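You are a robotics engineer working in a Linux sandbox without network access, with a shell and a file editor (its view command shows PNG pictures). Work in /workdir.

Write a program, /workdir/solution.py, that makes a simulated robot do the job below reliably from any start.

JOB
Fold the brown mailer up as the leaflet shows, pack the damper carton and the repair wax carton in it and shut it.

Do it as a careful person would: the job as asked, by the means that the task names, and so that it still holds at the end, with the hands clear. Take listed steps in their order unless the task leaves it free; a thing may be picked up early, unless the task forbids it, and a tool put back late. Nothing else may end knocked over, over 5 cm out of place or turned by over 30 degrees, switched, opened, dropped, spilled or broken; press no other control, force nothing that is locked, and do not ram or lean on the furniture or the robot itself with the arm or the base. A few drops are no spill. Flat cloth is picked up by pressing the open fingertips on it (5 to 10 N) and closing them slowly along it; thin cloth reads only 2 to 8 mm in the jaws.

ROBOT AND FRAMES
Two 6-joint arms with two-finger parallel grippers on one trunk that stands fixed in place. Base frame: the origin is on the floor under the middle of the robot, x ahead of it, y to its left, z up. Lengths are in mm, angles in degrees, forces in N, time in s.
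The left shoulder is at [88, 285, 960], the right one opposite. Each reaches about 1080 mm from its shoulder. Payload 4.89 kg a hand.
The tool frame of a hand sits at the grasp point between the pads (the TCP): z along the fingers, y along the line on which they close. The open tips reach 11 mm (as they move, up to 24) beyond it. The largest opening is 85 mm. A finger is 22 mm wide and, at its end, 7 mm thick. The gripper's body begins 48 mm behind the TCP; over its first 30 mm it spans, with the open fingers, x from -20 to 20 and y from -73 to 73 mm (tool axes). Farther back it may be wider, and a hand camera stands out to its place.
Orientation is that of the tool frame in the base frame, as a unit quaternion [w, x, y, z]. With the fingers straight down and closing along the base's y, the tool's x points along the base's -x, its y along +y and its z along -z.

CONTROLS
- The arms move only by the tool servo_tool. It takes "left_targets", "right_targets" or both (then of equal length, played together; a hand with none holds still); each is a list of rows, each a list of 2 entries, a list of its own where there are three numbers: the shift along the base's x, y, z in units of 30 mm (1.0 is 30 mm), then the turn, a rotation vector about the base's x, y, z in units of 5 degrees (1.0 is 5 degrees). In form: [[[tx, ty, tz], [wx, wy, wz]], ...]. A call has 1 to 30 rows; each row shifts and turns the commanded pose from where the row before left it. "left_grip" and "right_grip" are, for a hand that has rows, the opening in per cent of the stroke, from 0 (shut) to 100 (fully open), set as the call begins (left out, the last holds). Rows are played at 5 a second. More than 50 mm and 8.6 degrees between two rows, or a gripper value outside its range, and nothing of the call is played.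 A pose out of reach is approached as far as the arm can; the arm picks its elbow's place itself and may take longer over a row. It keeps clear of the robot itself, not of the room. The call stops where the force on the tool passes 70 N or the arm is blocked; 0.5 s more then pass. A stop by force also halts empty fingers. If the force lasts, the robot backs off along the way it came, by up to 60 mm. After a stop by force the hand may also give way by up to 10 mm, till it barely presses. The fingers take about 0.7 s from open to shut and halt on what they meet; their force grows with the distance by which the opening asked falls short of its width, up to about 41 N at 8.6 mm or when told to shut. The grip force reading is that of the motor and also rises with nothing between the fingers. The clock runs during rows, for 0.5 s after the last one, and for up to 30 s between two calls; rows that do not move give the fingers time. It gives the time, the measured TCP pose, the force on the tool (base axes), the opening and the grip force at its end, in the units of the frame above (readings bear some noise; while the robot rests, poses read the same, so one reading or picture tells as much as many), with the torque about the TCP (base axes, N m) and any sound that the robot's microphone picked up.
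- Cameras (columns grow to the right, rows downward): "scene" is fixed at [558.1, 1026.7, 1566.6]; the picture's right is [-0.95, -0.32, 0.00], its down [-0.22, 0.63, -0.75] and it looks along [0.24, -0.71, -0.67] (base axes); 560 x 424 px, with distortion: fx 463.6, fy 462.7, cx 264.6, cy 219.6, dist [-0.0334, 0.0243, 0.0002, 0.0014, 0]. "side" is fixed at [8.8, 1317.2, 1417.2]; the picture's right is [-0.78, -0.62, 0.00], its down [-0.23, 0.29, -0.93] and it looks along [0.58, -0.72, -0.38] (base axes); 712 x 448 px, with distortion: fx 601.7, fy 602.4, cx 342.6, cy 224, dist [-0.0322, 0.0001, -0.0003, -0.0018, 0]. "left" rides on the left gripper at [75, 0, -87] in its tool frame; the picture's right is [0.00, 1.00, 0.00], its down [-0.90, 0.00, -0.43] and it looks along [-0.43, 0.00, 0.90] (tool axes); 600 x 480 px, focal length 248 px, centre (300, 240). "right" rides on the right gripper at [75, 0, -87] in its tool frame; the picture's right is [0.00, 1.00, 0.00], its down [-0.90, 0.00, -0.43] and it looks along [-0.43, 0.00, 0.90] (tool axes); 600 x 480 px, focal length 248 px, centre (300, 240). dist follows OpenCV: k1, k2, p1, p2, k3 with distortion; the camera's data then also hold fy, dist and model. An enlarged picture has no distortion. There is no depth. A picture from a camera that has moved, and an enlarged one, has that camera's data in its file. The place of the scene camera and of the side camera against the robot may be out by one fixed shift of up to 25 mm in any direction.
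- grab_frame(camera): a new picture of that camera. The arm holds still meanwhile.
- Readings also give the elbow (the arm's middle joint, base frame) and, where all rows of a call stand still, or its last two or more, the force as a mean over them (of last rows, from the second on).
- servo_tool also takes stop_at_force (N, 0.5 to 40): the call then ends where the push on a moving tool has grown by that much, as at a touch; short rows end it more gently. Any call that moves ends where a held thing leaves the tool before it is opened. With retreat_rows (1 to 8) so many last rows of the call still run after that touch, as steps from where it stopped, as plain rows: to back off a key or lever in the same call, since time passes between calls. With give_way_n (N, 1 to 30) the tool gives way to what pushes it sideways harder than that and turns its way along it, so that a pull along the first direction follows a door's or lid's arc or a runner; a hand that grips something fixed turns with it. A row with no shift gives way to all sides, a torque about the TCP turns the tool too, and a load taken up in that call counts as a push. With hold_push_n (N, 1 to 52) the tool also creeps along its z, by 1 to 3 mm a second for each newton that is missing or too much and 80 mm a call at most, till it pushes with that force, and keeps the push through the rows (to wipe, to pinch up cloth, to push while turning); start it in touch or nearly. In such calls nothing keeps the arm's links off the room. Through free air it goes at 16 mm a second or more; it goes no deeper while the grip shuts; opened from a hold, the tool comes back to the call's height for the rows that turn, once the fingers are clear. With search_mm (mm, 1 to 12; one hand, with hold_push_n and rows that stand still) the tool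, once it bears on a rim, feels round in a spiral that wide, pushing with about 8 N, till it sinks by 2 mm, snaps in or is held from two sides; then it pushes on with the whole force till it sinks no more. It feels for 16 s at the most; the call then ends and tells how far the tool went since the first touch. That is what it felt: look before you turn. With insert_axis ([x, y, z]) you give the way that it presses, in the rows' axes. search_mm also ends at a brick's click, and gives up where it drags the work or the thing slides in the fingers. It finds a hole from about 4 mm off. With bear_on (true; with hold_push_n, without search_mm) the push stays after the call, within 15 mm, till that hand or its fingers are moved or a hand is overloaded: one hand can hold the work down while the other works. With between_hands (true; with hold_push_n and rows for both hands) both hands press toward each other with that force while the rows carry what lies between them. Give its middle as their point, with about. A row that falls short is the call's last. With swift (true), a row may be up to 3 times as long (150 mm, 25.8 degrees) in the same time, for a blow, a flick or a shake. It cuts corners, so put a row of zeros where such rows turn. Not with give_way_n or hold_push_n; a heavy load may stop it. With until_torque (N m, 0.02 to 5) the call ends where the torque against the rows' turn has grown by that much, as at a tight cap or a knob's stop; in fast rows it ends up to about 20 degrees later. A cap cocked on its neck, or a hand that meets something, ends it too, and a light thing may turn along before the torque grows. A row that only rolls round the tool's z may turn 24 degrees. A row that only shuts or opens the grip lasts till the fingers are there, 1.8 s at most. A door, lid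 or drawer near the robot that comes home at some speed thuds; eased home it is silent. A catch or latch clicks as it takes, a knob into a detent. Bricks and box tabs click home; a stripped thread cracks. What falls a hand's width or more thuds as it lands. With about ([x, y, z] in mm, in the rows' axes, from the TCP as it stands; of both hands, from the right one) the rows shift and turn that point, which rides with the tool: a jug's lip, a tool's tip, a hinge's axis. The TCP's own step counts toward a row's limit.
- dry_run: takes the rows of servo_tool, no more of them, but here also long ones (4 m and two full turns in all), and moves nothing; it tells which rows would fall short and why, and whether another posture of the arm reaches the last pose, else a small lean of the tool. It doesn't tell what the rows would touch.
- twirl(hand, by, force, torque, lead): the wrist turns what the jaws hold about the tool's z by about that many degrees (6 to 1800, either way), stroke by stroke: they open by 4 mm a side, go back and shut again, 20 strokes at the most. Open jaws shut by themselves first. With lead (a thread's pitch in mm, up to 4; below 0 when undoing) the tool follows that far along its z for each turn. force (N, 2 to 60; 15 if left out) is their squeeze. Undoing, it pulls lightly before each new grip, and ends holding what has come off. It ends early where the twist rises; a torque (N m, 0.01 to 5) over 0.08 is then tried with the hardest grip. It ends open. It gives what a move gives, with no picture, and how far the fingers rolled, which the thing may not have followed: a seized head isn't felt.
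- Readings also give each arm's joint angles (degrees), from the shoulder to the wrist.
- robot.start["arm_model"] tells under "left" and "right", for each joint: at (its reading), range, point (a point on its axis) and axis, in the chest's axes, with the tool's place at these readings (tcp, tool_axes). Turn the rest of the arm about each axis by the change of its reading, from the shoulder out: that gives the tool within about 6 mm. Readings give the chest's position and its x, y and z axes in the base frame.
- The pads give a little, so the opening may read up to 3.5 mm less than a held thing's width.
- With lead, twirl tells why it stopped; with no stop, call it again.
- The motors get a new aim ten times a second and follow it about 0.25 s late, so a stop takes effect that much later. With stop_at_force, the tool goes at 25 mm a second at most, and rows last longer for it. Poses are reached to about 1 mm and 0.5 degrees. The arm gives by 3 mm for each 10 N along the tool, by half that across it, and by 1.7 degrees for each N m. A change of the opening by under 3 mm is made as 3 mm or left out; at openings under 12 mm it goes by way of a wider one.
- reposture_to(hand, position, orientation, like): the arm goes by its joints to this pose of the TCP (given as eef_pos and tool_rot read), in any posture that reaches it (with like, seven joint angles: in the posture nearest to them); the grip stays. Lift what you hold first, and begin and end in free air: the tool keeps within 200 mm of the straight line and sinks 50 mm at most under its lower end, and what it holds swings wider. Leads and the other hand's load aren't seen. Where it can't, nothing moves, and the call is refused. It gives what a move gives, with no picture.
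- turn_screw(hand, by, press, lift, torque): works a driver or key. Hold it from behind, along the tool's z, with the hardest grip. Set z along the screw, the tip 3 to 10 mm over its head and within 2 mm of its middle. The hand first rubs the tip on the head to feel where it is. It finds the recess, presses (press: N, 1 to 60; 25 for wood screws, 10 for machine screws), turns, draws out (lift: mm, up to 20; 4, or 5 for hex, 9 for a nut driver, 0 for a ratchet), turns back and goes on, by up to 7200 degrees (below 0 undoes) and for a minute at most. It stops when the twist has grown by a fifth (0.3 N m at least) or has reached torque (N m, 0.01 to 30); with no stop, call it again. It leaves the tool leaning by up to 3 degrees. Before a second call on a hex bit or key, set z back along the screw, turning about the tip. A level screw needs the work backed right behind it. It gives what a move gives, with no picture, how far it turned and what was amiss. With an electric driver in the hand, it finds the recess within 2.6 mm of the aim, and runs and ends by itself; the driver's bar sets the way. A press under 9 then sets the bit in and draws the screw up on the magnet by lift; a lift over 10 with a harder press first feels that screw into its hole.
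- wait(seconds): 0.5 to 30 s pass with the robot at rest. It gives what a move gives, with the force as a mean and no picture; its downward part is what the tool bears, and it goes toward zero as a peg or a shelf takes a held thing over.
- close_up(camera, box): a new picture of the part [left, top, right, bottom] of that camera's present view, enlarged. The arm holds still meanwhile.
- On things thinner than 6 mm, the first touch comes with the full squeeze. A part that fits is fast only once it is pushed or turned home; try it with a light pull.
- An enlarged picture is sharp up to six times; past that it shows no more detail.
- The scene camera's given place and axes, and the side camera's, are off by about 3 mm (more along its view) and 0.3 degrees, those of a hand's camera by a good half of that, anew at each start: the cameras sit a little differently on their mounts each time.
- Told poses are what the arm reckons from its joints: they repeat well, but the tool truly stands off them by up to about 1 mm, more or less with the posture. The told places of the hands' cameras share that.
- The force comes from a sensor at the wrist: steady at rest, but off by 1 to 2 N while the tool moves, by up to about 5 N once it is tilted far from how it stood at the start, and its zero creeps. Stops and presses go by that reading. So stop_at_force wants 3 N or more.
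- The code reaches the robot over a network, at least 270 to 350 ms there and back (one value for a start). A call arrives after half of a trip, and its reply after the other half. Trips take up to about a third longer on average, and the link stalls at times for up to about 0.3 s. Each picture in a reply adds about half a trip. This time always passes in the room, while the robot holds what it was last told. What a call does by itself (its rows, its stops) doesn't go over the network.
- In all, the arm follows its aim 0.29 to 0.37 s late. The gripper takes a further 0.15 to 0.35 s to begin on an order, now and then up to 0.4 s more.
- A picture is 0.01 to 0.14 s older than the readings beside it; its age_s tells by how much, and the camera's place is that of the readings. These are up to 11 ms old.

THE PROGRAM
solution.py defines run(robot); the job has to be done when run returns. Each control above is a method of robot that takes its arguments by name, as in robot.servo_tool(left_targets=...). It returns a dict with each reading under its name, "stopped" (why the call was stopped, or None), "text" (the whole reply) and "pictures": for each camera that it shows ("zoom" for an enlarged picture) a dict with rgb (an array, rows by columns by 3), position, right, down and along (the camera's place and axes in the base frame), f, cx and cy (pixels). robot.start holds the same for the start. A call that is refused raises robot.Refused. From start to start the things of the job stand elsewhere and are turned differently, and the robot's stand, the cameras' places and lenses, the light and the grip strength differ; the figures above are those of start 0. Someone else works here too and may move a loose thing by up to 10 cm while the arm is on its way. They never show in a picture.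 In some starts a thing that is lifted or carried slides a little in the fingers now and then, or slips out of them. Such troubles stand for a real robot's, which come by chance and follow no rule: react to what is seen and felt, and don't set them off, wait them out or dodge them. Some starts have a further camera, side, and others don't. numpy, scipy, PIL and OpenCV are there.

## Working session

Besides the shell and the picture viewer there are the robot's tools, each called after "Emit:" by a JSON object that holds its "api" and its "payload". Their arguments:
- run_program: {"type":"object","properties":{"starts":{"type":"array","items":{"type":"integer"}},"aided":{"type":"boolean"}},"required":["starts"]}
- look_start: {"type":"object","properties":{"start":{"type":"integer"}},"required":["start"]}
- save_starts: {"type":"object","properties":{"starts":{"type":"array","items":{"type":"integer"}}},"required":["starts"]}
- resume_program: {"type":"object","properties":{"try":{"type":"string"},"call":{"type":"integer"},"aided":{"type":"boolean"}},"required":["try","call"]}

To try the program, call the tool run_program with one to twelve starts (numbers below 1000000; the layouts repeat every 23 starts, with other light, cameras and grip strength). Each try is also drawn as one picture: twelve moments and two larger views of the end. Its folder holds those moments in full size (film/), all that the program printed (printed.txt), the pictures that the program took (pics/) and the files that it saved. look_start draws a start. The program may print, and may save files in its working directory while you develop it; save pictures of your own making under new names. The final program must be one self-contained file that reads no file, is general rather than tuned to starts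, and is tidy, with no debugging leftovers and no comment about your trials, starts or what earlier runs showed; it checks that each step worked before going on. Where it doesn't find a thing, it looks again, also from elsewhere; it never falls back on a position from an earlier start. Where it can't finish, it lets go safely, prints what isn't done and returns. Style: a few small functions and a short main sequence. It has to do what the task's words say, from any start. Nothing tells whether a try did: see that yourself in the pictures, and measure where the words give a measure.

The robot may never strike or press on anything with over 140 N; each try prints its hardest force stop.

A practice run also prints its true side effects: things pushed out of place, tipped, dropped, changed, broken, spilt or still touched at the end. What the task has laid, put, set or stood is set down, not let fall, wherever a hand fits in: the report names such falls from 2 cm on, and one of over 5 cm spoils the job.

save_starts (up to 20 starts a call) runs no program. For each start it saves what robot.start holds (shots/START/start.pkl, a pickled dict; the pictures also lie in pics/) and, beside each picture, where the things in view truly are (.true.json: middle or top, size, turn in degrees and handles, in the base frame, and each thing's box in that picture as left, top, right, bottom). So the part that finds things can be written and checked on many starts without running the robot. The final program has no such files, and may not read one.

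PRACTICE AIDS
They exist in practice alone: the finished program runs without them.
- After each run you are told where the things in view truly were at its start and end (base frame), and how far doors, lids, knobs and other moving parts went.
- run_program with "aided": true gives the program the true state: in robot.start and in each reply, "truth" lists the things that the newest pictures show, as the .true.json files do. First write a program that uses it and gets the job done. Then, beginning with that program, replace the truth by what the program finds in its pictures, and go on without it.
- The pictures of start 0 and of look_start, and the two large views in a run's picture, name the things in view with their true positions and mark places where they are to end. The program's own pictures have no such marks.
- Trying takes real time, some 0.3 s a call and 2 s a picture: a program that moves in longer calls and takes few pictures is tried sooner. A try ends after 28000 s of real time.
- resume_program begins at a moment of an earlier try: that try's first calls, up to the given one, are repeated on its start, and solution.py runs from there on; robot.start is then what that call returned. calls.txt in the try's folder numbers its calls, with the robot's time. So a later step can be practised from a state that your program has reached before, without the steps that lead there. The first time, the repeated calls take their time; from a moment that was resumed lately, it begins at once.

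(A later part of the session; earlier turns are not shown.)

View /workdir/m.png

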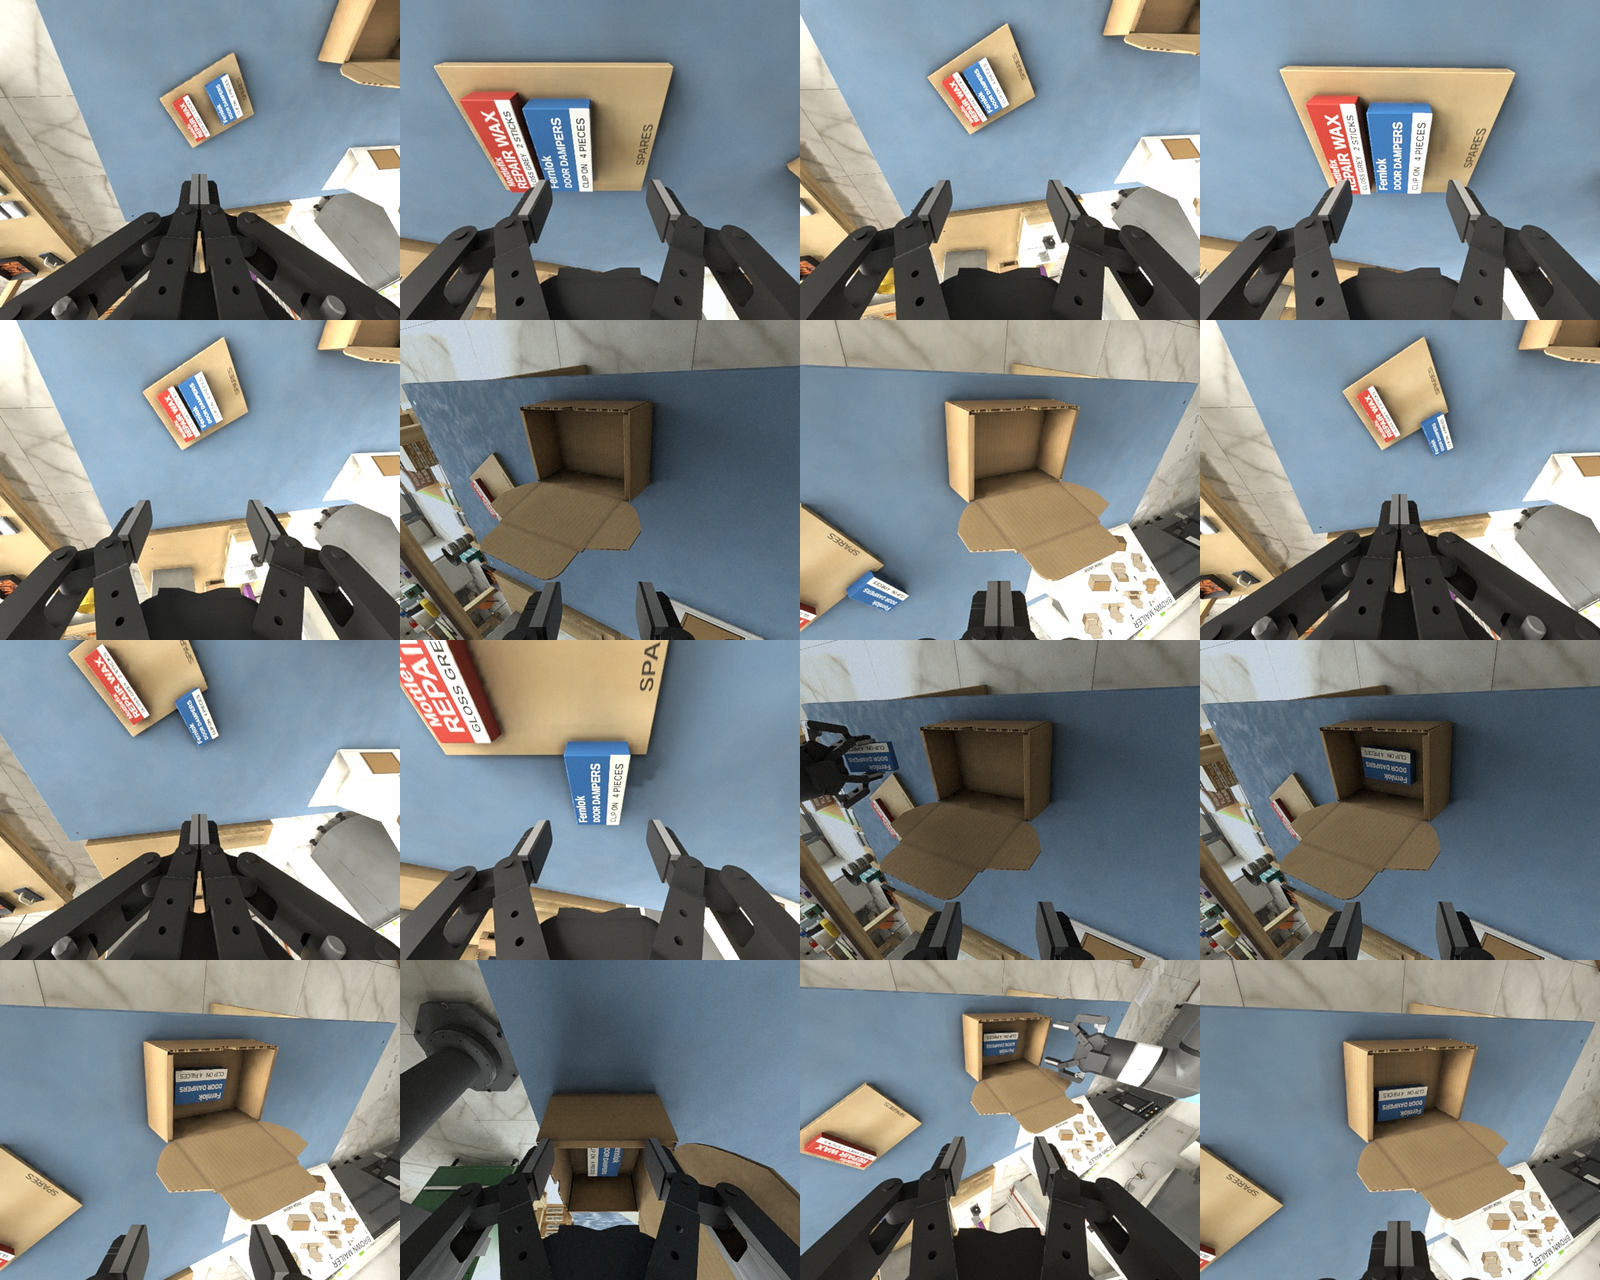

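Emit:
{"api": "run_program", "payload": {"starts": [123,124,125,126,127,128,129,130]}}

```text
start 123: the program ran to its end; ended at 805 s after 349 calls; force stops 0; side effects: none; picture: runs/061_start123/film.png
truly, at the start (base frame, mm): brown mailer middle [723.0, 146.0, 741.0], turned -103.0 degrees; damper carton middle [864.0, -259.0, 761.0], turned 7.0 degrees; brown mailer inside top [727.0, 145.0, 743.0], turned -103.0 degrees; repair wax carton middle [854.0, -179.0, 760.0], turned 7.0 degrees; brown mailer left outer wall middle [751.0, 268.0, 741.0], turned to -0.0 degrees (shut 90.0, open 0.0); brown mailer left front ear middle [664.0, 277.0, 741.0], turned to -0.0 degrees (shut 90.0, open 0.0); brown mailer left wall top middle [759.0, 302.0, 741.0], turned to 0.0 degrees (shut 90.0, open 0.0); brown mailer left inner wall middle [766.0, 336.0, 741.0], turned to 0.0 degrees (shut 90.0, open 0.0); brown mailer front wall middle [638.0, 166.0, 741.0], turned to 0.0 degrees (shut 90.0, open 0.0); brown mailer left back ear middle [833.0, 239.0, 741.0], turned to 0.0 degrees (shut 90.0, open 0.0); brown mailer back wall middle [809.0, 127.0, 741.0], turned to -0.0 degrees (shut 90.0, open 0.0); brown mailer left lid wing middle [917.0, 210.0, 741.0], turned to 0.0 degrees (shut 90.0, open 0.0); brown mailer right front ear middle [613.0, 53.0, 741.0], turned to -0.0 degrees (shut 90.0, open 0.0); brown mailer right outer wall middle [696.0, 24.0, 741.0], turned to -0.0 degrees (shut 90.0, open 0.0); brown mailer lid middle [893.0, 108.0, 741.0], turned to -0.0 degrees (shut 90.0, open 0.0); brown mailer right back ear middle [782.0, 15.0, 741.0], turned to 0.0 degrees (shut 90.0, open 0.0)
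truly, at the end (base frame, mm): brown mailer middle [661.0, 179.0, 741.0], turned -90.0 degrees; damper carton middle [971.0, -249.0, 756.0], turned 8.0 degrees; brown mailer inside top [665.0, 179.0, 743.0], turned -90.0 degrees; repair wax carton middle [855.0, -179.0, 760.0], turned 7.0 degrees; brown mailer left lid wing middle [730.0, 285.0, 859.0], turned to 0.0 degrees (shut 90.0, open 0.0); spares board middle [861.0, -227.0, 746.0], turned 7.0 degrees; brown mailer tuck flap middle [746.0, 179.0, 939.0], turned to 0.1 degrees (shut 90.0, open 0.0); brown mailer left wall top middle [661.0, 270.0, 805.0], turned to 80.5 degrees (shut 90.0, open 0.0); brown mailer lid middle [730.0, 179.0, 858.0], turned to -10.6 degrees (shut 90.0, open 0.0); brown mailer left outer wall middle [661.0, 273.0, 773.0], turned to 89.6 degrees (shut 90.0, open 0.0); brown mailer left inner wall middle [661.0, 266.0, 775.0], turned to 98.7 degrees (shut 90.0, open 0.0); brown mailer left front ear middle [629.0, 270.0, 772.0], turned to 89.5 degrees (shut 90.0, open 0.0); brown mailer left back ear middle [693.0, 270.0, 772.0], turned to 89.5 degrees (shut 90.0, open 0.0); brown mailer front wall middle [604.0, 179.0, 773.0], turned to 88.9 degrees (shut 90.0, open 0.0); brown mailer back wall middle [718.0, 179.0, 773.0], turned to 89.2 degrees (shut 90.0, open 0.0); brown mailer right lid wing middle [730.0, 74.0, 859.0], turned to 0.0 degrees (shut 90.0, open 0.0)
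truly, parts that move: brown mailer left outer wall turns from 90 (shut) to 0 (open) degrees: -0 at the start, -0 to 90.1 on the way, 89.6 at the end; brown mailer left front ear turns from 90 (shut) to 0 (open) degrees: -0 at the start, -43.5 to 116.5 on the way, 89.5 at the end; brown mailer left wall top turns from 90 (shut) to 0 (open) degrees: 0 at the start, 0 to 99 on the way, 80.5 at the end; brown mailer left inner wall turns from 90 (shut) to 0 (open) degrees: 0 at the start, 0 to 108.1 on the way, 98.7 at the end; brown mailer front wall turns from 90 (shut) to 0 (open) degrees: 0 at the start, -10.6 to 151.1 on the way, 88.9 at the end; brown mailer left back ear turns from 90 (shut) to 0 (open) degrees: 0 at the start, -77.7 to 120.1 on the way, 89.5 at the end; brown mailer back wall turns from 90 (shut) to 0 (open) degrees: -0 at the start, -0.6 to 161.4 on the way, 89.2 at the end; brown mailer left lid wing turns from 90 (shut) to 0 (open) degrees: 0 at the start, 0 to 0 on the way, 0 at the end
A snag, trying to pack the damper carton: the carton no longer lies where it did
A snag, trying to pack the damper carton: the carton no longer lies where it did
A snag, trying to pack the damper carton: the carton no longer lies where it did
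A snag, trying to pack the damper carton: the carton no longer lies where it did
A snag, trying to pack the damper carton: the carton no longer lies where it did
A snag, trying to pack the damper carton: the carton no longer lies where it did
A snag, trying to pack the damper carton: the carton no longer lies where it did
A snag, trying to pack the damper carton: the carton no longer lies where it did
A snag, trying to pack the damper carton: the carton no longer lies where it did
A snag, trying to pack the damper carton: the carton no longer lies where it did
A snag, trying to pack the damper carton: the carton no longer lies where it did
A snag, trying to pack the damper carton: the carton no longer lies where it did
A snag, trying to pack the damper carton: the carton no longer lies where it did
Stopped: could not pack the damper carton. Not done: pack the cartons, shut the mailer.

start 124: the program ran to its end; ended at 795 s after 356 calls; force stops 0; side effects: none; picture: runs/061_start124/film.png
truly, at the start (base frame, mm): brown mailer middle [709.0, 235.0, 741.0], turned -90.0 degrees; damper carton middle [816.0, -109.0, 761.0], turned 84.0 degrees; brown mailer inside top [713.0, 235.0, 743.0], turned -90.0 degrees; repair wax carton middle [737.0, -101.0, 760.0], turned 84.0 degrees; brown mailer left front ear middle [622.0, 350.0, 741.0], turned to -0.0 degrees (shut 90.0, open 0.0); brown mailer left inner wall middle [708.0, 429.0, 741.0], turned to 0.0 degrees (shut 90.0, open 0.0); brown mailer left wall top middle [708.0, 395.0, 741.0], turned to 0.0 degrees (shut 90.0, open 0.0); brown mailer left outer wall middle [708.0, 360.0, 741.0], turned to -0.0 degrees (shut 90.0, open 0.0); brown mailer front wall middle [621.0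, 235.0, 741.0], turned to 0.0 degrees (shut 90.0, open 0.0); spares board middle [785.0, -106.0, 746.0], turned 84.0 degrees; brown mailer left back ear middle [795.0, 350.0, 741.0], turned to 0.0 degrees (shut 90.0, open 0.0); brown mailer back wall middle [797.0, 235.0, 741.0], turned to -0.0 degrees (shut 90.0, open 0.0); brown mailer right inner wall middle [709.0, 41.0, 741.0], turned to 0.0 degrees (shut 90.0, open 0.0); brown mailer right front ear middle [622.0, 120.0, 741.0], turned to -0.0 degrees (shut 90.0, open 0.0); brown mailer left lid wing middle [883.0, 341.0, 741.0], turned to 0.0 degrees (shut 90.0, open 0.0); brown mailer right wall top middle [709.0, 75.0, 741.0], turned to 0.0 degrees (shut 90.0, open 0.0)
truly, at the end (base frame, mm): brown mailer middle [664.0, 202.0, 741.0], turned -90.0 degrees; damper carton middle [694.0, 202.0, 752.0], turned 90.0 degrees; brown mailer inside top [668.0, 202.0, 743.0], turned -90.0 degrees; repair wax carton middle [645.0, 199.0, 751.0], turned 91.0 degrees; brown mailer right wall top middle [664.0, 112.0, 805.0], turned to 81.5 degrees (shut 90.0, open 0.0); brown mailer left wall top middle [664.0, 292.0, 805.0], turned to 83.3 degrees (shut 90.0, open 0.0); brown mailer right lid wing middle [665.0, 121.0, 779.0], turned to 91.3 degrees (shut 90.0, open 0.0); brown mailer right outer wall middle [664.0, 109.0, 773.0], turned to 89.6 degrees (shut 90.0, open 0.0); brown mailer left lid wing middle [665.0, 284.0, 779.0], turned to 91.4 degrees (shut 90.0, open 0.0); brown mailer left outer wall middle [664.0, 296.0, 773.0], turned to 89.6 degrees (shut 90.0, open 0.0); brown mailer right inner wall middle [664.0, 116.0, 775.0], turned to 97.7 degrees (shut 90.0, open 0.0); brown mailer right front ear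 middle [633.0, 112.0, 772.0], turned to 89.5 degrees (shut 90.0, open 0.0); brown mailer left inner wall middle [664.0, 289.0, 774.0], turned to 96.0 degrees (shut 90.0, open 0.0); brown mailer left front ear middle [632.0, 292.0, 772.0], turned to 89.5 degrees (shut 90.0, open 0.0); brown mailer right back ear middle [695.0, 112.0, 771.0], turned to 89.5 degrees (shut 90.0, open 0.0); brown mailer left back ear middle [695.0, 292.0, 771.0], turned to 89.5 degrees (shut 90.0, open 0.0)
truly, parts that move: brown mailer left front ear turns from 90 (shut) to 0 (open) degrees: -0 at the start, -33.4 to 117.2 on the way, 89.5 at the end; brown mailer left inner wall turns from 90 (shut) to 0 (open) degrees: 0 at the start, 0 to 108.3 on the way, 96 at the end; brown mailer left wall top turns from 90 (shut) to 0 (open) degrees: 0 at the start, 0 to 98.9 on the way, 83.3 at the end; brown mailer left outer wall turns from 90 (shut) to 0 (open) degrees: -0 at the start, -0 to 90.2 on the way, 89.6 at the end; brown mailer front wall turns from 90 (shut) to 0 (open) degrees: 0 at the start, -10.8 to 148.5 on the way, 89.4 at the end; brown mailer left back ear turns from 90 (shut) to 0 (open) degrees: 0 at the start, -74.7 to 120.3 on the way, 89.5 at the end; brown mailer back wall turns from 90 (shut) to 0 (open) degrees: -0 at the start, -0.5 to 161 on the way, 91 at the end; brown mailer right inner wall turns from 90 (shut) to 0 (open) degrees: 0 at the start, 0 to 107.6 on the way, 97.7 at the end

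start 125: the program ran to its end; ended at 824 s after 348 calls; force stops 0; side effects: none; picture: runs/061_start125/film.png
truly, at the start (base frame, mm): brown mailer middle [759.0, 68.0, 741.0], turned -76.0 degrees; damper carton middle [779.0, -310.0, 761.0], turned 54.0 degrees; brown mailer inside top [763.0, 69.0, 743.0], turned -76.0 degrees; repair wax carton middle [714.0, -263.0, 760.0], turned 54.0 degrees; brown mailer left front ear middle [647.0, 159.0, 741.0], turned to -0.0 degrees (shut 90.0, open 0.0); brown mailer front wall middle [674.0, 47.0, 741.0], turned to 0.0 degrees (shut 90.0, open 0.0); brown mailer left outer wall middle [729.0, 189.0, 741.0], turned to -0.0 degrees (shut 90.0, open 0.0); brown mailer left wall top middle [720.0, 223.0, 741.0], turned to 0.0 degrees (shut 90.0, open 0.0); brown mailer left inner wall middle [712.0, 256.0, 741.0], turned to 0.0 degrees (shut 90.0, open 0.0); spares board middle [753.0, -291.0, 746.0], turned 54.0 degrees; brown mailer right front ear middle [703.0, -65.0, 741.0], turned to -0.0 degrees (shut 90.0, open 0.0); brown mailer left back ear middle [815.0, 201.0, 741.0], turned to 0.0 degrees (shut 90.0, open 0.0); brown mailer back wall middle [845.0, 89.0, 741.0], turned to -0.0 degrees (shut 90.0, open 0.0); brown mailer right outer wall middle [789.0, -53.0, 741.0], turned to -0.0 degrees (shut 90.0, open 0.0); brown mailer right inner wall middle [806.0, -120.0, 741.0], turned to 0.0 degrees (shut 90.0, open 0.0); brown mailer right wall top middle [798.0, -87.0, 741.0], turned to 0.0 degrees (shut 90.0, open 0.0)
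truly, at the end (base frame, mm): brown mailer middle [713.0, 179.0, 741.0], turned -90.0 degrees; damper carton middle [743.0, 181.0, 752.0], turned 89.0 degrees; brown mailer inside top [717.0, 180.0, 743.0], turned -90.0 degrees; repair wax carton middle [693.0, 179.0, 751.0], turned 90.0 degrees; brown mailer right wall top middle [713.0, 89.0, 805.0], turned to 80.5 degrees (shut 90.0, open 0.0); brown mailer left wall top middle [713.0, 270.0, 805.0], turned to 80.9 degrees (shut 90.0, open 0.0); brown mailer right lid wing middle [714.0, 98.0, 780.0], turned to 91.8 degrees (shut 90.0, open 0.0); brown mailer left lid wing middle [713.0, 261.0, 780.0], turned to 91.0 degrees (shut 90.0, open 0.0); brown mailer right outer wall middle [713.0, 86.0, 773.0], turned to 89.6 degrees (shut 90.0, open 0.0); brown mailer left outer wall middle [713.0, 273.0, 773.0], turned to 89.6 degrees (shut 90.0, open 0.0); brown mailer right inner wall middle [713.0, 93.0, 775.0], turned to 98.7 degrees (shut 90.0, open 0.0); brown mailer right front ear middle [681.0, 89.0, 772.0], turned to 89.5 degrees (shut 90.0, open 0.0); brown mailer left inner wall middle [713.0, 266.0, 775.0], turned to 98.4 degrees (shut 90.0, open 0.0); brown mailer left front ear middle [681.0, 269.0, 772.0], turned to 89.5 degrees (shut 90.0, open 0.0); brown mailer right back ear middle [744.0, 89.0, 771.0], turned to 89.5 degrees (shut 90.0, open 0.0); brown mailer left back ear middle [744.0, 270.0, 771.0], turned to 89.5 degrees (shut 90.0, open 0.0)
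truly, parts that move: brown mailer left front ear turns from 90 (shut) to 0 (open) degrees: -0 at the start, -32.8 to 116.1 on the way, 89.5 at the end; brown mailer front wall turns from 90 (shut) to 0 (open) degrees: 0 at the start, -10.8 to 148.4 on the way, 89.2 at the end; brown mailer left outer wall turns from 90 (shut) to 0 (open) degrees: -0 at the start, -0 to 90.2 on the way, 89.6 at the end; brown mailer left wall top turns from 90 (shut) to 0 (open) degrees: 0 at the start, 0 to 99.1 on the way, 80.9 at the end; brown mailer left inner wall turns from 90 (shut) to 0 (open) degrees: 0 at the start, 0 to 107.9 on the way, 98.4 at the end; brown mailer right front ear turns from 90 (shut) to 0 (open) degrees: -0 at the start, -32.8 to 115.8 on the way, 89.5 at the end; brown mailer left back ear turns from 90 (shut) to 0 (open) degrees: 0 at the start, -76.1 to 122.4 on the way, 89.5 at the end; brown mailer back wall turns from 90 (shut) to 0 (open) degrees: -0 at the start, -0.5 to 161.3 on the way, 91.2 at the end

start 126: the program ran to its end; ended at 792 s after 344 calls; force stops 0; side effects: none; picture: runs/061_start126/film.png
truly, at the start (base frame, mm): brown mailer middle [787.0, 192.0, 741.0], turned -72.0 degrees; damper carton middle [763.0, -160.0, 761.0], turned -80.0 degrees; brown mailer inside top [791.0, 193.0, 743.0], turned -72.0 degrees; repair wax carton middle [841.0, -145.0, 760.0], turned -80.0 degrees; spares board middle [794.0, -154.0, 746.0], turned -80.0 degrees; brown mailer left front ear middle [669.0, 274.0, 741.0], turned to -0.0 degrees (shut 90.0, open 0.0); brown mailer front wall middle [704.0, 165.0, 741.0], turned to 0.0 degrees (shut 90.0, open 0.0); brown mailer left outer wall middle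 [749.0, 311.0, 741.0], turned to -0.0 degrees (shut 90.0, open 0.0); brown mailer left wall top middle [738.0, 344.0, 741.0], turned to 0.0 degrees (shut 90.0, open 0.0); brown mailer left inner wall middle [727.0, 377.0, 741.0], turned to 0.0 degrees (shut 90.0, open 0.0); brown mailer left back ear middle [834.0, 328.0, 741.0], turned to 0.0 degrees (shut 90.0, open 0.0); brown mailer right front ear middle [740.0, 56.0, 741.0], turned to -0.0 degrees (shut 90.0, open 0.0); brown mailer back wall middle [871.0, 219.0, 741.0], turned to -0.0 degrees (shut 90.0, open 0.0); brown mailer right inner wall middle [847.0, 7.0, 741.0], turned to 0.0 degrees (shut 90.0, open 0.0); brown mailer right outer wall middle [826.0, 73.0, 741.0], turned to -0.0 degrees (shut 90.0, open 0.0); brown mailer right wall top middle [837.0, 40.0, 741.0], turned to 0.0 degrees (shut 90.0, open 0.0)
truly, at the end (base frame, mm): brown mailer middle [716.0, 184.0, 741.0], turned -90.0 degrees; damper carton middle [745.0, 183.0, 752.0], turned -92.0 degrees; brown mailer inside top [720.0, 184.0, 743.0], turned -90.0 degrees; repair wax carton middle [697.0, 183.0, 751.0], turned -90.0 degrees; brown mailer right wall top middle [715.0, 94.0, 805.0], turned to 81.2 degrees (shut 90.0, open 0.0); brown mailer left wall top middle [717.0, 275.0, 805.0], turned to 81.0 degrees (shut 90.0, open 0.0); brown mailer right lid wing middle [716.0, 103.0, 780.0], turned to 92.4 degrees (shut 90.0, open 0.0); brown mailer left lid wing middle [717.0, 266.0, 780.0], turned to 90.8 degrees (shut 90.0, open 0.0); brown mailer right outer wall middle [715.0, 91.0, 773.0], turned to 89.6 degrees (shut 90.0, open 0.0); brown mailer left outer wall middle [717.0, 278.0, 773.0], turned to 89.6 degrees (shut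 90.0, open 0.0); brown mailer right inner wall middle [715.0, 98.0, 775.0], turned to 98.1 degrees (shut 90.0, open 0.0); brown mailer right front ear middle [684.0, 95.0, 772.0], turned to 89.5 degrees (shut 90.0, open 0.0); brown mailer left inner wall middle [716.0, 271.0, 775.0], turned to 98.2 degrees (shut 90.0, open 0.0); brown mailer left front ear middle [685.0, 275.0, 772.0], turned to 89.5 degrees (shut 90.0, open 0.0); brown mailer right back ear middle [746.0, 94.0, 771.0], turned to 89.5 degrees (shut 90.0, open 0.0); brown mailer left back ear middle [747.0, 274.0, 771.0], turned to 89.5 degrees (shut 90.0, open 0.0)
truly, parts that move: brown mailer left front ear turns from 90 (shut) to 0 (open) degrees: -0 at the start, -38.5 to 115.5 on the way, 89.5 at the end; brown mailer front wall turns from 90 (shut) to 0 (open) degrees: 0 at the start, -11.4 to 149.8 on the way, 89.3 at the end; brown mailer left outer wall turns from 90 (shut) to 0 (open) degrees: -0 at the start, -0 to 90.3 on the way, 89.6 at the end; brown mailer left wall top turns from 90 (shut) to 0 (open) degrees: 0 at the start, 0 to 99 on the way, 81 at the end; brown mailer left inner wall turns from 90 (shut) to 0 (open) degrees: 0 at the start, 0 to 99.6 on the way, 98.2 at the end; brown mailer left back ear turns from 90 (shut) to 0 (open) degrees: 0 at the start, -74.4 to 121.1 on the way, 89.5 at the end; brown mailer right front ear turns from 90 (shut) to 0 (open) degrees: -0 at the start, -38.5 to 117.8 on the way, 89.5 at the end; brown mailer back wall turns from 90 (shut) to 0 (open) degrees: -0 at the start, -0.5 to 161.1 on the way, 91.1 at the end

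start 127: the program ran to its end; ended at 848 s after 362 calls; force stops 0; side effects: none; picture: runs/061_start127/film.png
truly, at the start (base frame, mm): brown mailer middle [732.0, 288.0, 741.0], turned -94.0 degrees; damper carton middle [756.0, -120.0, 761.0], turned -32.0 degrees; brown mailer inside top [736.0, 288.0, 743.0], turned -94.0 degrees; repair wax carton middle [798.0, -52.0, 760.0], turned -32.0 degrees; brown mailer front wall middle [644.0, 295.0, 741.0], turned to -0.0 degrees (shut 90.0, open 0.0); brown mailer left front ear middle [654.0, 409.0, 741.0], turned to -0.0 degrees (shut 90.0, open 0.0); brown mailer left outer wall middle [741.0, 413.0, 741.0], turned to -0.0 degrees (shut 90.0, open 0.0); spares board middle [773.0, -93.0, 746.0], turned -32.0 degrees; brown mailer left wall top middle [744.0, 447.0, 741.0], turned to 0.0 degrees (shut 90.0, open 0.0); brown mailer right front ear middle [637.0, 180.0, 741.0], turned to -0.0 degrees (shut 90.0, open 0.0); brown mailer left inner wall middle [746.0, 482.0, 741.0], turned to 0.0 degrees (shut 90.0, open 0.0); brown mailer back wall middle [820.0, 281.0, 741.0], turned to -0.0 degrees (shut 90.0, open 0.0); brown mailer left back ear middle [827.0, 396.0, 741.0], turned to 0.0 degrees (shut 90.0, open 0.0); brown mailer right outer wall middle [722.0, 163.0, 741.0], turned to -0.0 degrees (shut 90.0, open 0.0); brown mailer right inner wall middle [717.0, 95.0, 741.0], turned to 0.0 degrees (shut 90.0, open 0.0); brown mailer right wall top middle [720.0, 129.0, 741.0], turned to 0.0 degrees (shut 90.0, open 0.0)
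truly, at the end (base frame, mm): brown mailer middle [714.0, 187.0, 741.0], turned -89.0 degrees; damper carton middle [742.0, 188.0, 752.0], turned -92.0 degrees; brown mailer inside top [718.0, 187.0, 743.0], turned -89.0 degrees; repair wax carton middle [697.0, 184.0, 751.0], turned -90.0 degrees; brown mailer right wall top middle [716.0, 97.0, 805.0], turned to 81.3 degrees (shut 90.0, open 0.0); brown mailer left wall top middle [713.0, 277.0, 805.0], turned to 82.9 degrees (shut 90.0, open 0.0); brown mailer right lid wing middle [717.0, 106.0, 779.0], turned to 91.7 degrees (shut 90.0, open 0.0); brown mailer right outer wall middle [716.0, 94.0, 773.0], turned to 89.6 degrees (shut 90.0, open 0.0); brown mailer left lid wing middle [714.0, 269.0, 779.0], turned to 91.0 degrees (shut 90.0, open 0.0); brown mailer left outer wall middle [712.0, 281.0, 773.0], turned to 89.6 degrees (shut 90.0, open 0.0); brown mailer right front ear middle [684.0, 96.0, 772.0], turned to 89.5 degrees (shut 90.0, open 0.0); brown mailer right inner wall middle [716.0, 101.0, 775.0], turned to 98.0 degrees (shut 90.0, open 0.0); brown mailer left inner wall middle [713.0, 273.0, 774.0], turned to 96.4 degrees (shut 90.0, open 0.0); brown mailer left front ear middle [681.0, 277.0, 772.0], turned to 89.5 degrees (shut 90.0, open 0.0); brown mailer right back ear middle [747.0, 98.0, 771.0], turned to 89.5 degrees (shut 90.0, open 0.0); brown mailer left back ear middle [743.0, 278.0, 771.0], turned to 89.5 degrees (shut 90.0, open 0.0)
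truly, parts that move: brown mailer front wall turns from 90 (shut) to 0 (open) degrees: -0 at the start, -10.6 to 154.8 on the way, 89.2 at the end; brown mailer left front ear turns from 90 (shut) to 0 (open) degrees: -0 at the start, -57.1 to 115.2 on the way, 89.5 at the end; brown mailer left outer wall turns from 90 (shut) to 0 (open) degrees: -0 at the start, -0 to 90.3 on the way, 89.6 at the end; brown mailer left wall top turns from 90 (shut) to 0 (open) degrees: 0 at the start, 0 to 99 on the way, 82.9 at the end; brown mailer right front ear turns from 90 (shut) to 0 (open) degrees: -0 at the start, -57.1 to 118.6 on the way, 89.5 at the end; brown mailer left inner wall turns from 90 (shut) to 0 (open) degrees: 0 at the start, 0 to 107.8 on the way, 96.4 at the end; brown mailer back wall turns from 90 (shut) to 0 (open) degrees: -0 at the start, -0.5 to 161.1 on the way, 91.1 at the end; brown mailer left back ear turns from 90 (shut) to 0 (open) degrees: 0 at the start, -74.5 to 120.3 on the way, 89.5 at the end

start 128: the program ran to its end; ended at 816 s after 342 calls; force stops 0; side effects: none; picture: runs/061_start128/film.png
truly, at the start (base frame, mm): brown mailer middle [729.0, 207.0, 741.0], turned -86.0 degrees; damper carton middle [871.0, -185.0, 761.0], turned 66.0 degrees; brown mailer inside top [733.0, 207.0, 743.0], turned -86.0 degrees; repair wax carton middle [798.0, -152.0, 760.0], turned 66.0 degrees; brown mailer left outer wall middle [721.0, 331.0, 741.0], turned to -0.0 degrees (shut 90.0, open 0.0); brown mailer left wall top middle [719.0, 366.0, 741.0], turned to 0.0 degrees (shut 90.0, open 0.0); brown mailer left front ear middle [636.0, 316.0, 741.0], turned to -0.0 degrees (shut 90.0, open 0.0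); brown mailer left back ear middle [809.0, 327.0, 741.0], turned to 0.0 degrees (shut 90.0, open 0.0); brown mailer left inner wall middle [717.0, 400.0, 741.0], turned to 0.0 degrees (shut 90.0, open 0.0); brown mailer front wall middle [642.0, 201.0, 741.0], turned to -0.0 degrees (shut 90.0, open 0.0); brown mailer back wall middle [817.0, 212.0, 741.0], turned to -0.0 degrees (shut 90.0, open 0.0); brown mailer left lid wing middle [897.0, 323.0, 741.0], turned to 0.0 degrees (shut 90.0, open 0.0); brown mailer lid middle [904.0, 218.0, 741.0], turned to -0.0 degrees (shut 90.0, open 0.0); brown mailer right outer wall middle [737.0, 82.0, 741.0], turned to -0.0 degrees (shut 90.0, open 0.0); brown mailer right front ear middle [650.0, 86.0, 741.0], turned to -0.0 degrees (shut 90.0, open 0.0); brown mailer right back ear middle [823.0, 97.0, 741.0], turned to 0.0 degrees (shut 90.0, open 0.0)
truly, at the end (base frame, mm): brown mailer middle [712.0, 185.0, 741.0], turned -90.0 degrees; damper carton middle [743.0, 185.0, 752.0], turned 90.0 degrees; brown mailer inside top [716.0, 185.0, 743.0], turned -90.0 degrees; repair wax carton middle [693.0, 185.0, 751.0], turned 88.0 degrees; brown mailer right wall top middle [712.0, 95.0, 805.0], turned to 80.5 degrees (shut 90.0, open 0.0); brown mailer left wall top middle [712.0, 275.0, 805.0], turned to 81.4 degrees (shut 90.0, open 0.0); brown mailer right lid wing middle [712.0, 103.0, 779.0], turned to 90.2 degrees (shut 90.0, open 0.0); brown mailer right outer wall middle [712.0, 91.0, 773.0], turned to 89.6 degrees (shut 90.0, open 0.0); brown mailer left lid wing middle [713.0, 266.0, 779.0], turned to 92.4 degrees (shut 90.0, open 0.0); brown mailer left outer wall middle [712.0, 278.0, 773.0], turned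 to 89.6 degrees (shut 90.0, open 0.0); brown mailer right inner wall middle [712.0, 98.0, 775.0], turned to 98.7 degrees (shut 90.0, open 0.0); brown mailer right front ear middle [680.0, 95.0, 772.0], turned to 89.5 degrees (shut 90.0, open 0.0); brown mailer left front ear middle [681.0, 275.0, 772.0], turned to 89.5 degrees (shut 90.0, open 0.0); brown mailer left inner wall middle [712.0, 271.0, 775.0], turned to 97.9 degrees (shut 90.0, open 0.0); brown mailer right back ear middle [742.0, 94.0, 771.0], turned to 89.5 degrees (shut 90.0, open 0.0); brown mailer left back ear middle [743.0, 275.0, 771.0], turned to 89.5 degrees (shut 90.0, open 0.0)
truly, parts that move: brown mailer left outer wall turns from 90 (shut) to 0 (open) degrees: -0 at the start, -0 to 90.2 on the way, 89.6 at the end; brown mailer left wall top turns from 90 (shut) to 0 (open) degrees: 0 at the start, 0 to 99.1 on the way, 81.4 at the end; brown mailer left front ear turns from 90 (shut) to 0 (open) degrees: -0 at the start, -26.4 to 118 on the way, 89.5 at the end; brown mailer left back ear turns from 90 (shut) to 0 (open) degrees: 0 at the start, -75.6 to 122.4 on the way, 89.5 at the end; brown mailer left inner wall turns from 90 (shut) to 0 (open) degrees: 0 at the start, 0 to 108.4 on the way, 97.9 at the end; brown mailer front wall turns from 90 (shut) to 0 (open) degrees: -0 at the start, -11.4 to 146.1 on the way, 89.2 at the end; brown mailer back wall turns from 90 (shut) to 0 (open) degrees: -0 at the start, -0.5 to 161.2 on the way, 91.2 at the end; brown mailer left lid wing turns from 90 (shut) to 0 (open) degrees: 0 at the start, -1.5 to 160 on the way, 92.4 at the end

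start 129: the program ran to its end; ended at 864 s after 364 calls; force stops 0; side effects: none; picture: runs/061_start129/film.png
truly, at the start (base frame, mm): brown mailer middle [751.0, 13.0, 741.0], turned -69.0 degrees; damper carton middle [786.0, -311.0, 761.0], turned -176.0 degrees; brown mailer inside top [755.0, 14.0, 743.0], turned -69.0 degrees; repair wax carton middle [792.0, -391.0, 760.0], turned -176.0 degrees; brown mailer left wall top middle [695.0, 162.0, 741.0], turned to 0.0 degrees (shut 90.0, open 0.0); brown mailer left front ear middle [630.0, 90.0, 741.0], turned to -0.0 degrees (shut 90.0, open 0.0); brown mailer left inner wall middle [683.0, 194.0, 741.0], turned to 0.0 degrees (shut 90.0, open 0.0); brown mailer left outer wall middle [707.0, 130.0, 741.0], turned to -0.0 degrees (shut 90.0, open 0.0); brown mailer left back ear middle [792.0, 151.0, 741.0], turned to 0.0 degrees (shut 90.0, open 0.0); brown mailer front wall middle [669.0, -18.0, 741.0], turned to 0.0 degrees (shut 90.0, open 0.0); brown mailer back wall middle [834.0, 44.0, 741.0], turned to -0.0 degrees (shut 90.0, open 0.0); brown mailer left lid wing middle [878.0, 173.0, 741.0], turned to 0.0 degrees (shut 90.0, open 0.0); spares board middle [789.0, -343.0, 746.0], turned -176.0 degrees; brown mailer right front ear middle [711.0, -125.0, 741.0], turned to -0.0 degrees (shut 90.0, open 0.0); brown mailer lid middle [915.0, 74.0, 741.0], turned to -0.0 degrees (shut 90.0, open 0.0); brown mailer right outer wall middle [795.0, -104.0, 741.0], turned to -0.0 degrees (shut 90.0, open 0.0)
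truly, at the end (base frame, mm): brown mailer middle [662.0, 182.0, 741.0], turned -90.0 degrees; damper carton middle [692.0, 182.0, 752.0], turned -90.0 degrees; brown mailer inside top [666.0, 182.0, 743.0], turned -90.0 degrees; repair wax carton middle [643.0, 178.0, 751.0], turned -90.0 degrees; brown mailer left wall top middle [662.0, 272.0, 805.0], turned to 81.3 degrees (shut 90.0, open 0.0); brown mailer right wall top middle [663.0, 92.0, 805.0], turned to 80.8 degrees (shut 90.0, open 0.0); brown mailer left lid wing middle [663.0, 263.0, 779.0], turned to 92.6 degrees (shut 90.0, open 0.0); brown mailer left outer wall middle [662.0, 275.0, 773.0], turned to 89.6 degrees (shut 90.0, open 0.0); brown mailer left inner wall middle [662.0, 268.0, 775.0], turned to 98.0 degrees (shut 90.0, open 0.0); brown mailer right lid wing middle [664.0, 100.0, 779.0], turned to 90.9 degrees (shut 90.0, open 0.0); brown mailer right outer wall middle [663.0, 88.0, 773.0], turned to 89.6 degrees (shut 90.0, open 0.0); brown mailer left front ear middle [630.0, 272.0, 772.0], turned to 89.5 degrees (shut 90.0, open 0.0); brown mailer right inner wall middle [663.0, 95.0, 775.0], turned to 98.4 degrees (shut 90.0, open 0.0); brown mailer right front ear middle [631.0, 91.0, 772.0], turned to 89.5 degrees (shut 90.0, open 0.0); brown mailer left back ear middle [692.0, 272.0, 771.0], turned to 89.5 degrees (shut 90.0, open 0.0); brown mailer right back ear middle [694.0, 92.0, 771.0], turned to 89.5 degrees (shut 90.0, open 0.0)
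truly, parts that move: brown mailer left wall top turns from 90 (shut) to 0 (open) degrees: 0 at the start, 0 to 98.9 on the way, 81.3 at the end; brown mailer left front ear turns from 90 (shut) to 0 (open) degrees: -0 at the start, -30.7 to 124.7 on the way, 89.5 at the end; brown mailer left inner wall turns from 90 (shut) to 0 (open) degrees: 0 at the start, 0 to 99.8 on the way, 98 at the end; brown mailer left outer wall turns from 90 (shut) to 0 (open) degrees: -0 at the start, -0 to 90.4 on the way, 89.6 at the end; brown mailer left back ear turns from 90 (shut) to 0 (open) degrees: 0 at the start, -76.2 to 119.6 on the way, 89.5 at the end; brown mailer front wall turns from 90 (shut) to 0 (open) degrees: 0 at the start, -10.6 to 147.9 on the way, 89.3 at the end; brown mailer back wall turns from 90 (shut) to 0 (open) degrees: -0 at the start, -0.5 to 161.4 on the way, 91.1 at the end; brown mailer left lid wing turns from 90 (shut) to 0 (open) degrees: 0 at the start, -0.2 to 159.9 on the way, 92.6 at the end
A snag, trying to pack the damper carton: stopped in row 11 (right hand): the held thing left the tool; the commanded pose is now the measured one

start 130: the program ran to its end; ended at 838 s after 345 calls; force stops 0; side effects: none; picture: runs/061_start130/film.png
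truly, at the start (base frame, mm): brown mailer middle [769.0, 134.0, 741.0], turned -64.0 degrees; damper carton middle [803.0, -259.0, 761.0], turned -17.0 degrees; brown mailer inside top [773.0, 135.0, 743.0], turned -64.0 degrees; repair wax carton middle [826.0, -182.0, 760.0], turned -17.0 degrees; brown mailer left front ear middle [641.0, 198.0, 741.0], turned to -0.0 degrees (shut 90.0, open 0.0); spares board middle [812.0, -228.0, 746.0], turned -17.0 degrees; brown mailer left inner wall middle [683.0, 307.0, 741.0], turned to 0.0 degrees (shut 90.0, open 0.0); brown mailer left wall top middle [699.0, 277.0, 741.0], turned to 0.0 degrees (shut 90.0, open 0.0); brown mailer left outer wall middle [714.0, 246.0, 741.0], turned to -0.0 degrees (shut 90.0, open 0.0); brown mailer front wall middle [691.0, 95.0, 741.0], turned to 0.0 degrees (shut 90.0, open 0.0); brown mailer right front ear middle [743.0, -8.0, 741.0], turned to -0.0 degrees (shut 90.0, open 0.0); brown mailer left back ear middle [796.0, 275.0, 741.0], turned to 0.0 degrees (shut 90.0, open 0.0); brown mailer right inner wall middle [856.0, -40.0, 741.0], turned to 0.0 degrees (shut 90.0, open 0.0); brown mailer right wall top middle [840.0, -10.0, 741.0], turned to 0.0 degrees (shut 90.0, open 0.0); brown mailer right outer wall middle [825.0, 21.0, 741.0], turned to -0.0 degrees (shut 90.0, open 0.0); brown mailer back wall middle [848.0, 173.0, 741.0], turned to -0.0 degrees (shut 90.0, open 0.0)
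truly, at the end (base frame, mm): brown mailer middle [713.0, 180.0, 741.0], turned -89.0 degrees; damper carton middle [741.0, 180.0, 752.0], turned 88.0 degrees; brown mailer inside top [717.0, 180.0, 743.0], turned -89.0 degrees; repair wax carton middle [695.0, 176.0, 751.0], turned 91.0 degrees; brown mailer left wall top middle [712.0, 271.0, 805.0], turned to 81.0 degrees (shut 90.0, open 0.0); brown mailer right wall top middle [715.0, 90.0, 805.0], turned to 81.0 degrees (shut 90.0, open 0.0); brown mailer left lid wing middle [713.0, 261.0, 779.0], turned to 93.3 degrees (shut 90.0, open 0.0); brown mailer left outer wall middle [712.0, 274.0, 773.0], turned to 89.6 degrees (shut 90.0, open 0.0); brown mailer right lid wing middle [715.0, 99.0, 779.0], turned to 91.0 degrees (shut 90.0, open 0.0); brown mailer right outer wall middle [715.0, 87.0, 773.0], turned to 89.6 degrees (shut 90.0, open 0.0); brown mailer left inner wall middle [712.0, 267.0, 775.0], turned to 98.3 degrees (shut 90.0, open 0.0); brown mailer left front ear middle [680.0, 270.0, 772.0], turned to 89.5 degrees (shut 90.0, open 0.0); brown mailer right front ear middle [683.0, 90.0, 772.0], turned to 89.5 degrees (shut 90.0, open 0.0); brown mailer right inner wall middle [715.0, 94.0, 775.0], turned to 98.3 degrees (shut 90.0, open 0.0); brown mailer left back ear middle [743.0, 271.0, 771.0], turned to 89.5 degrees (shut 90.0, open 0.0); brown mailer right back ear middle [746.0, 91.0, 771.0], turned to 89.5 degrees (shut 90.0, open 0.0)
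truly, parts that move: brown mailer left front ear turns from 90 (shut) to 0 (open) degrees: -0 at the start, -36.6 to 118 on the way, 89.5 at the end; brown mailer left inner wall turns from 90 (shut) to 0 (open) degrees: 0 at the start, 0 to 106.5 on the way, 98.3 at the end; brown mailer left wall top turns from 90 (shut) to 0 (open) degrees: 0 at the start, 0 to 99.3 on the way, 81 at the end; brown mailer left outer wall turns from 90 (shut) to 0 (open) degrees: -0 at the start, -0 to 90.4 on the way, 89.6 at the end; brown mailer front wall turns from 90 (shut) to 0 (open) degrees: 0 at the start, -10.3 to 149.4 on the way, 89.2 at the end; brown mailer right front ear turns from 90 (shut) to 0 (open) degrees: -0 at the start, -36.6 to 116 on the way, 89.5 at the end; brown mailer left back ear turns from 90 (shut) to 0 (open) degrees: 0 at the start, -77.5 to 121.5 on the way, 89.5 at the end; brown mailer right inner wall turns from 90 (shut) to 0 (open) degrees: 0 at the start, 0 to 106.9 on the way, 98.3 at the end
```

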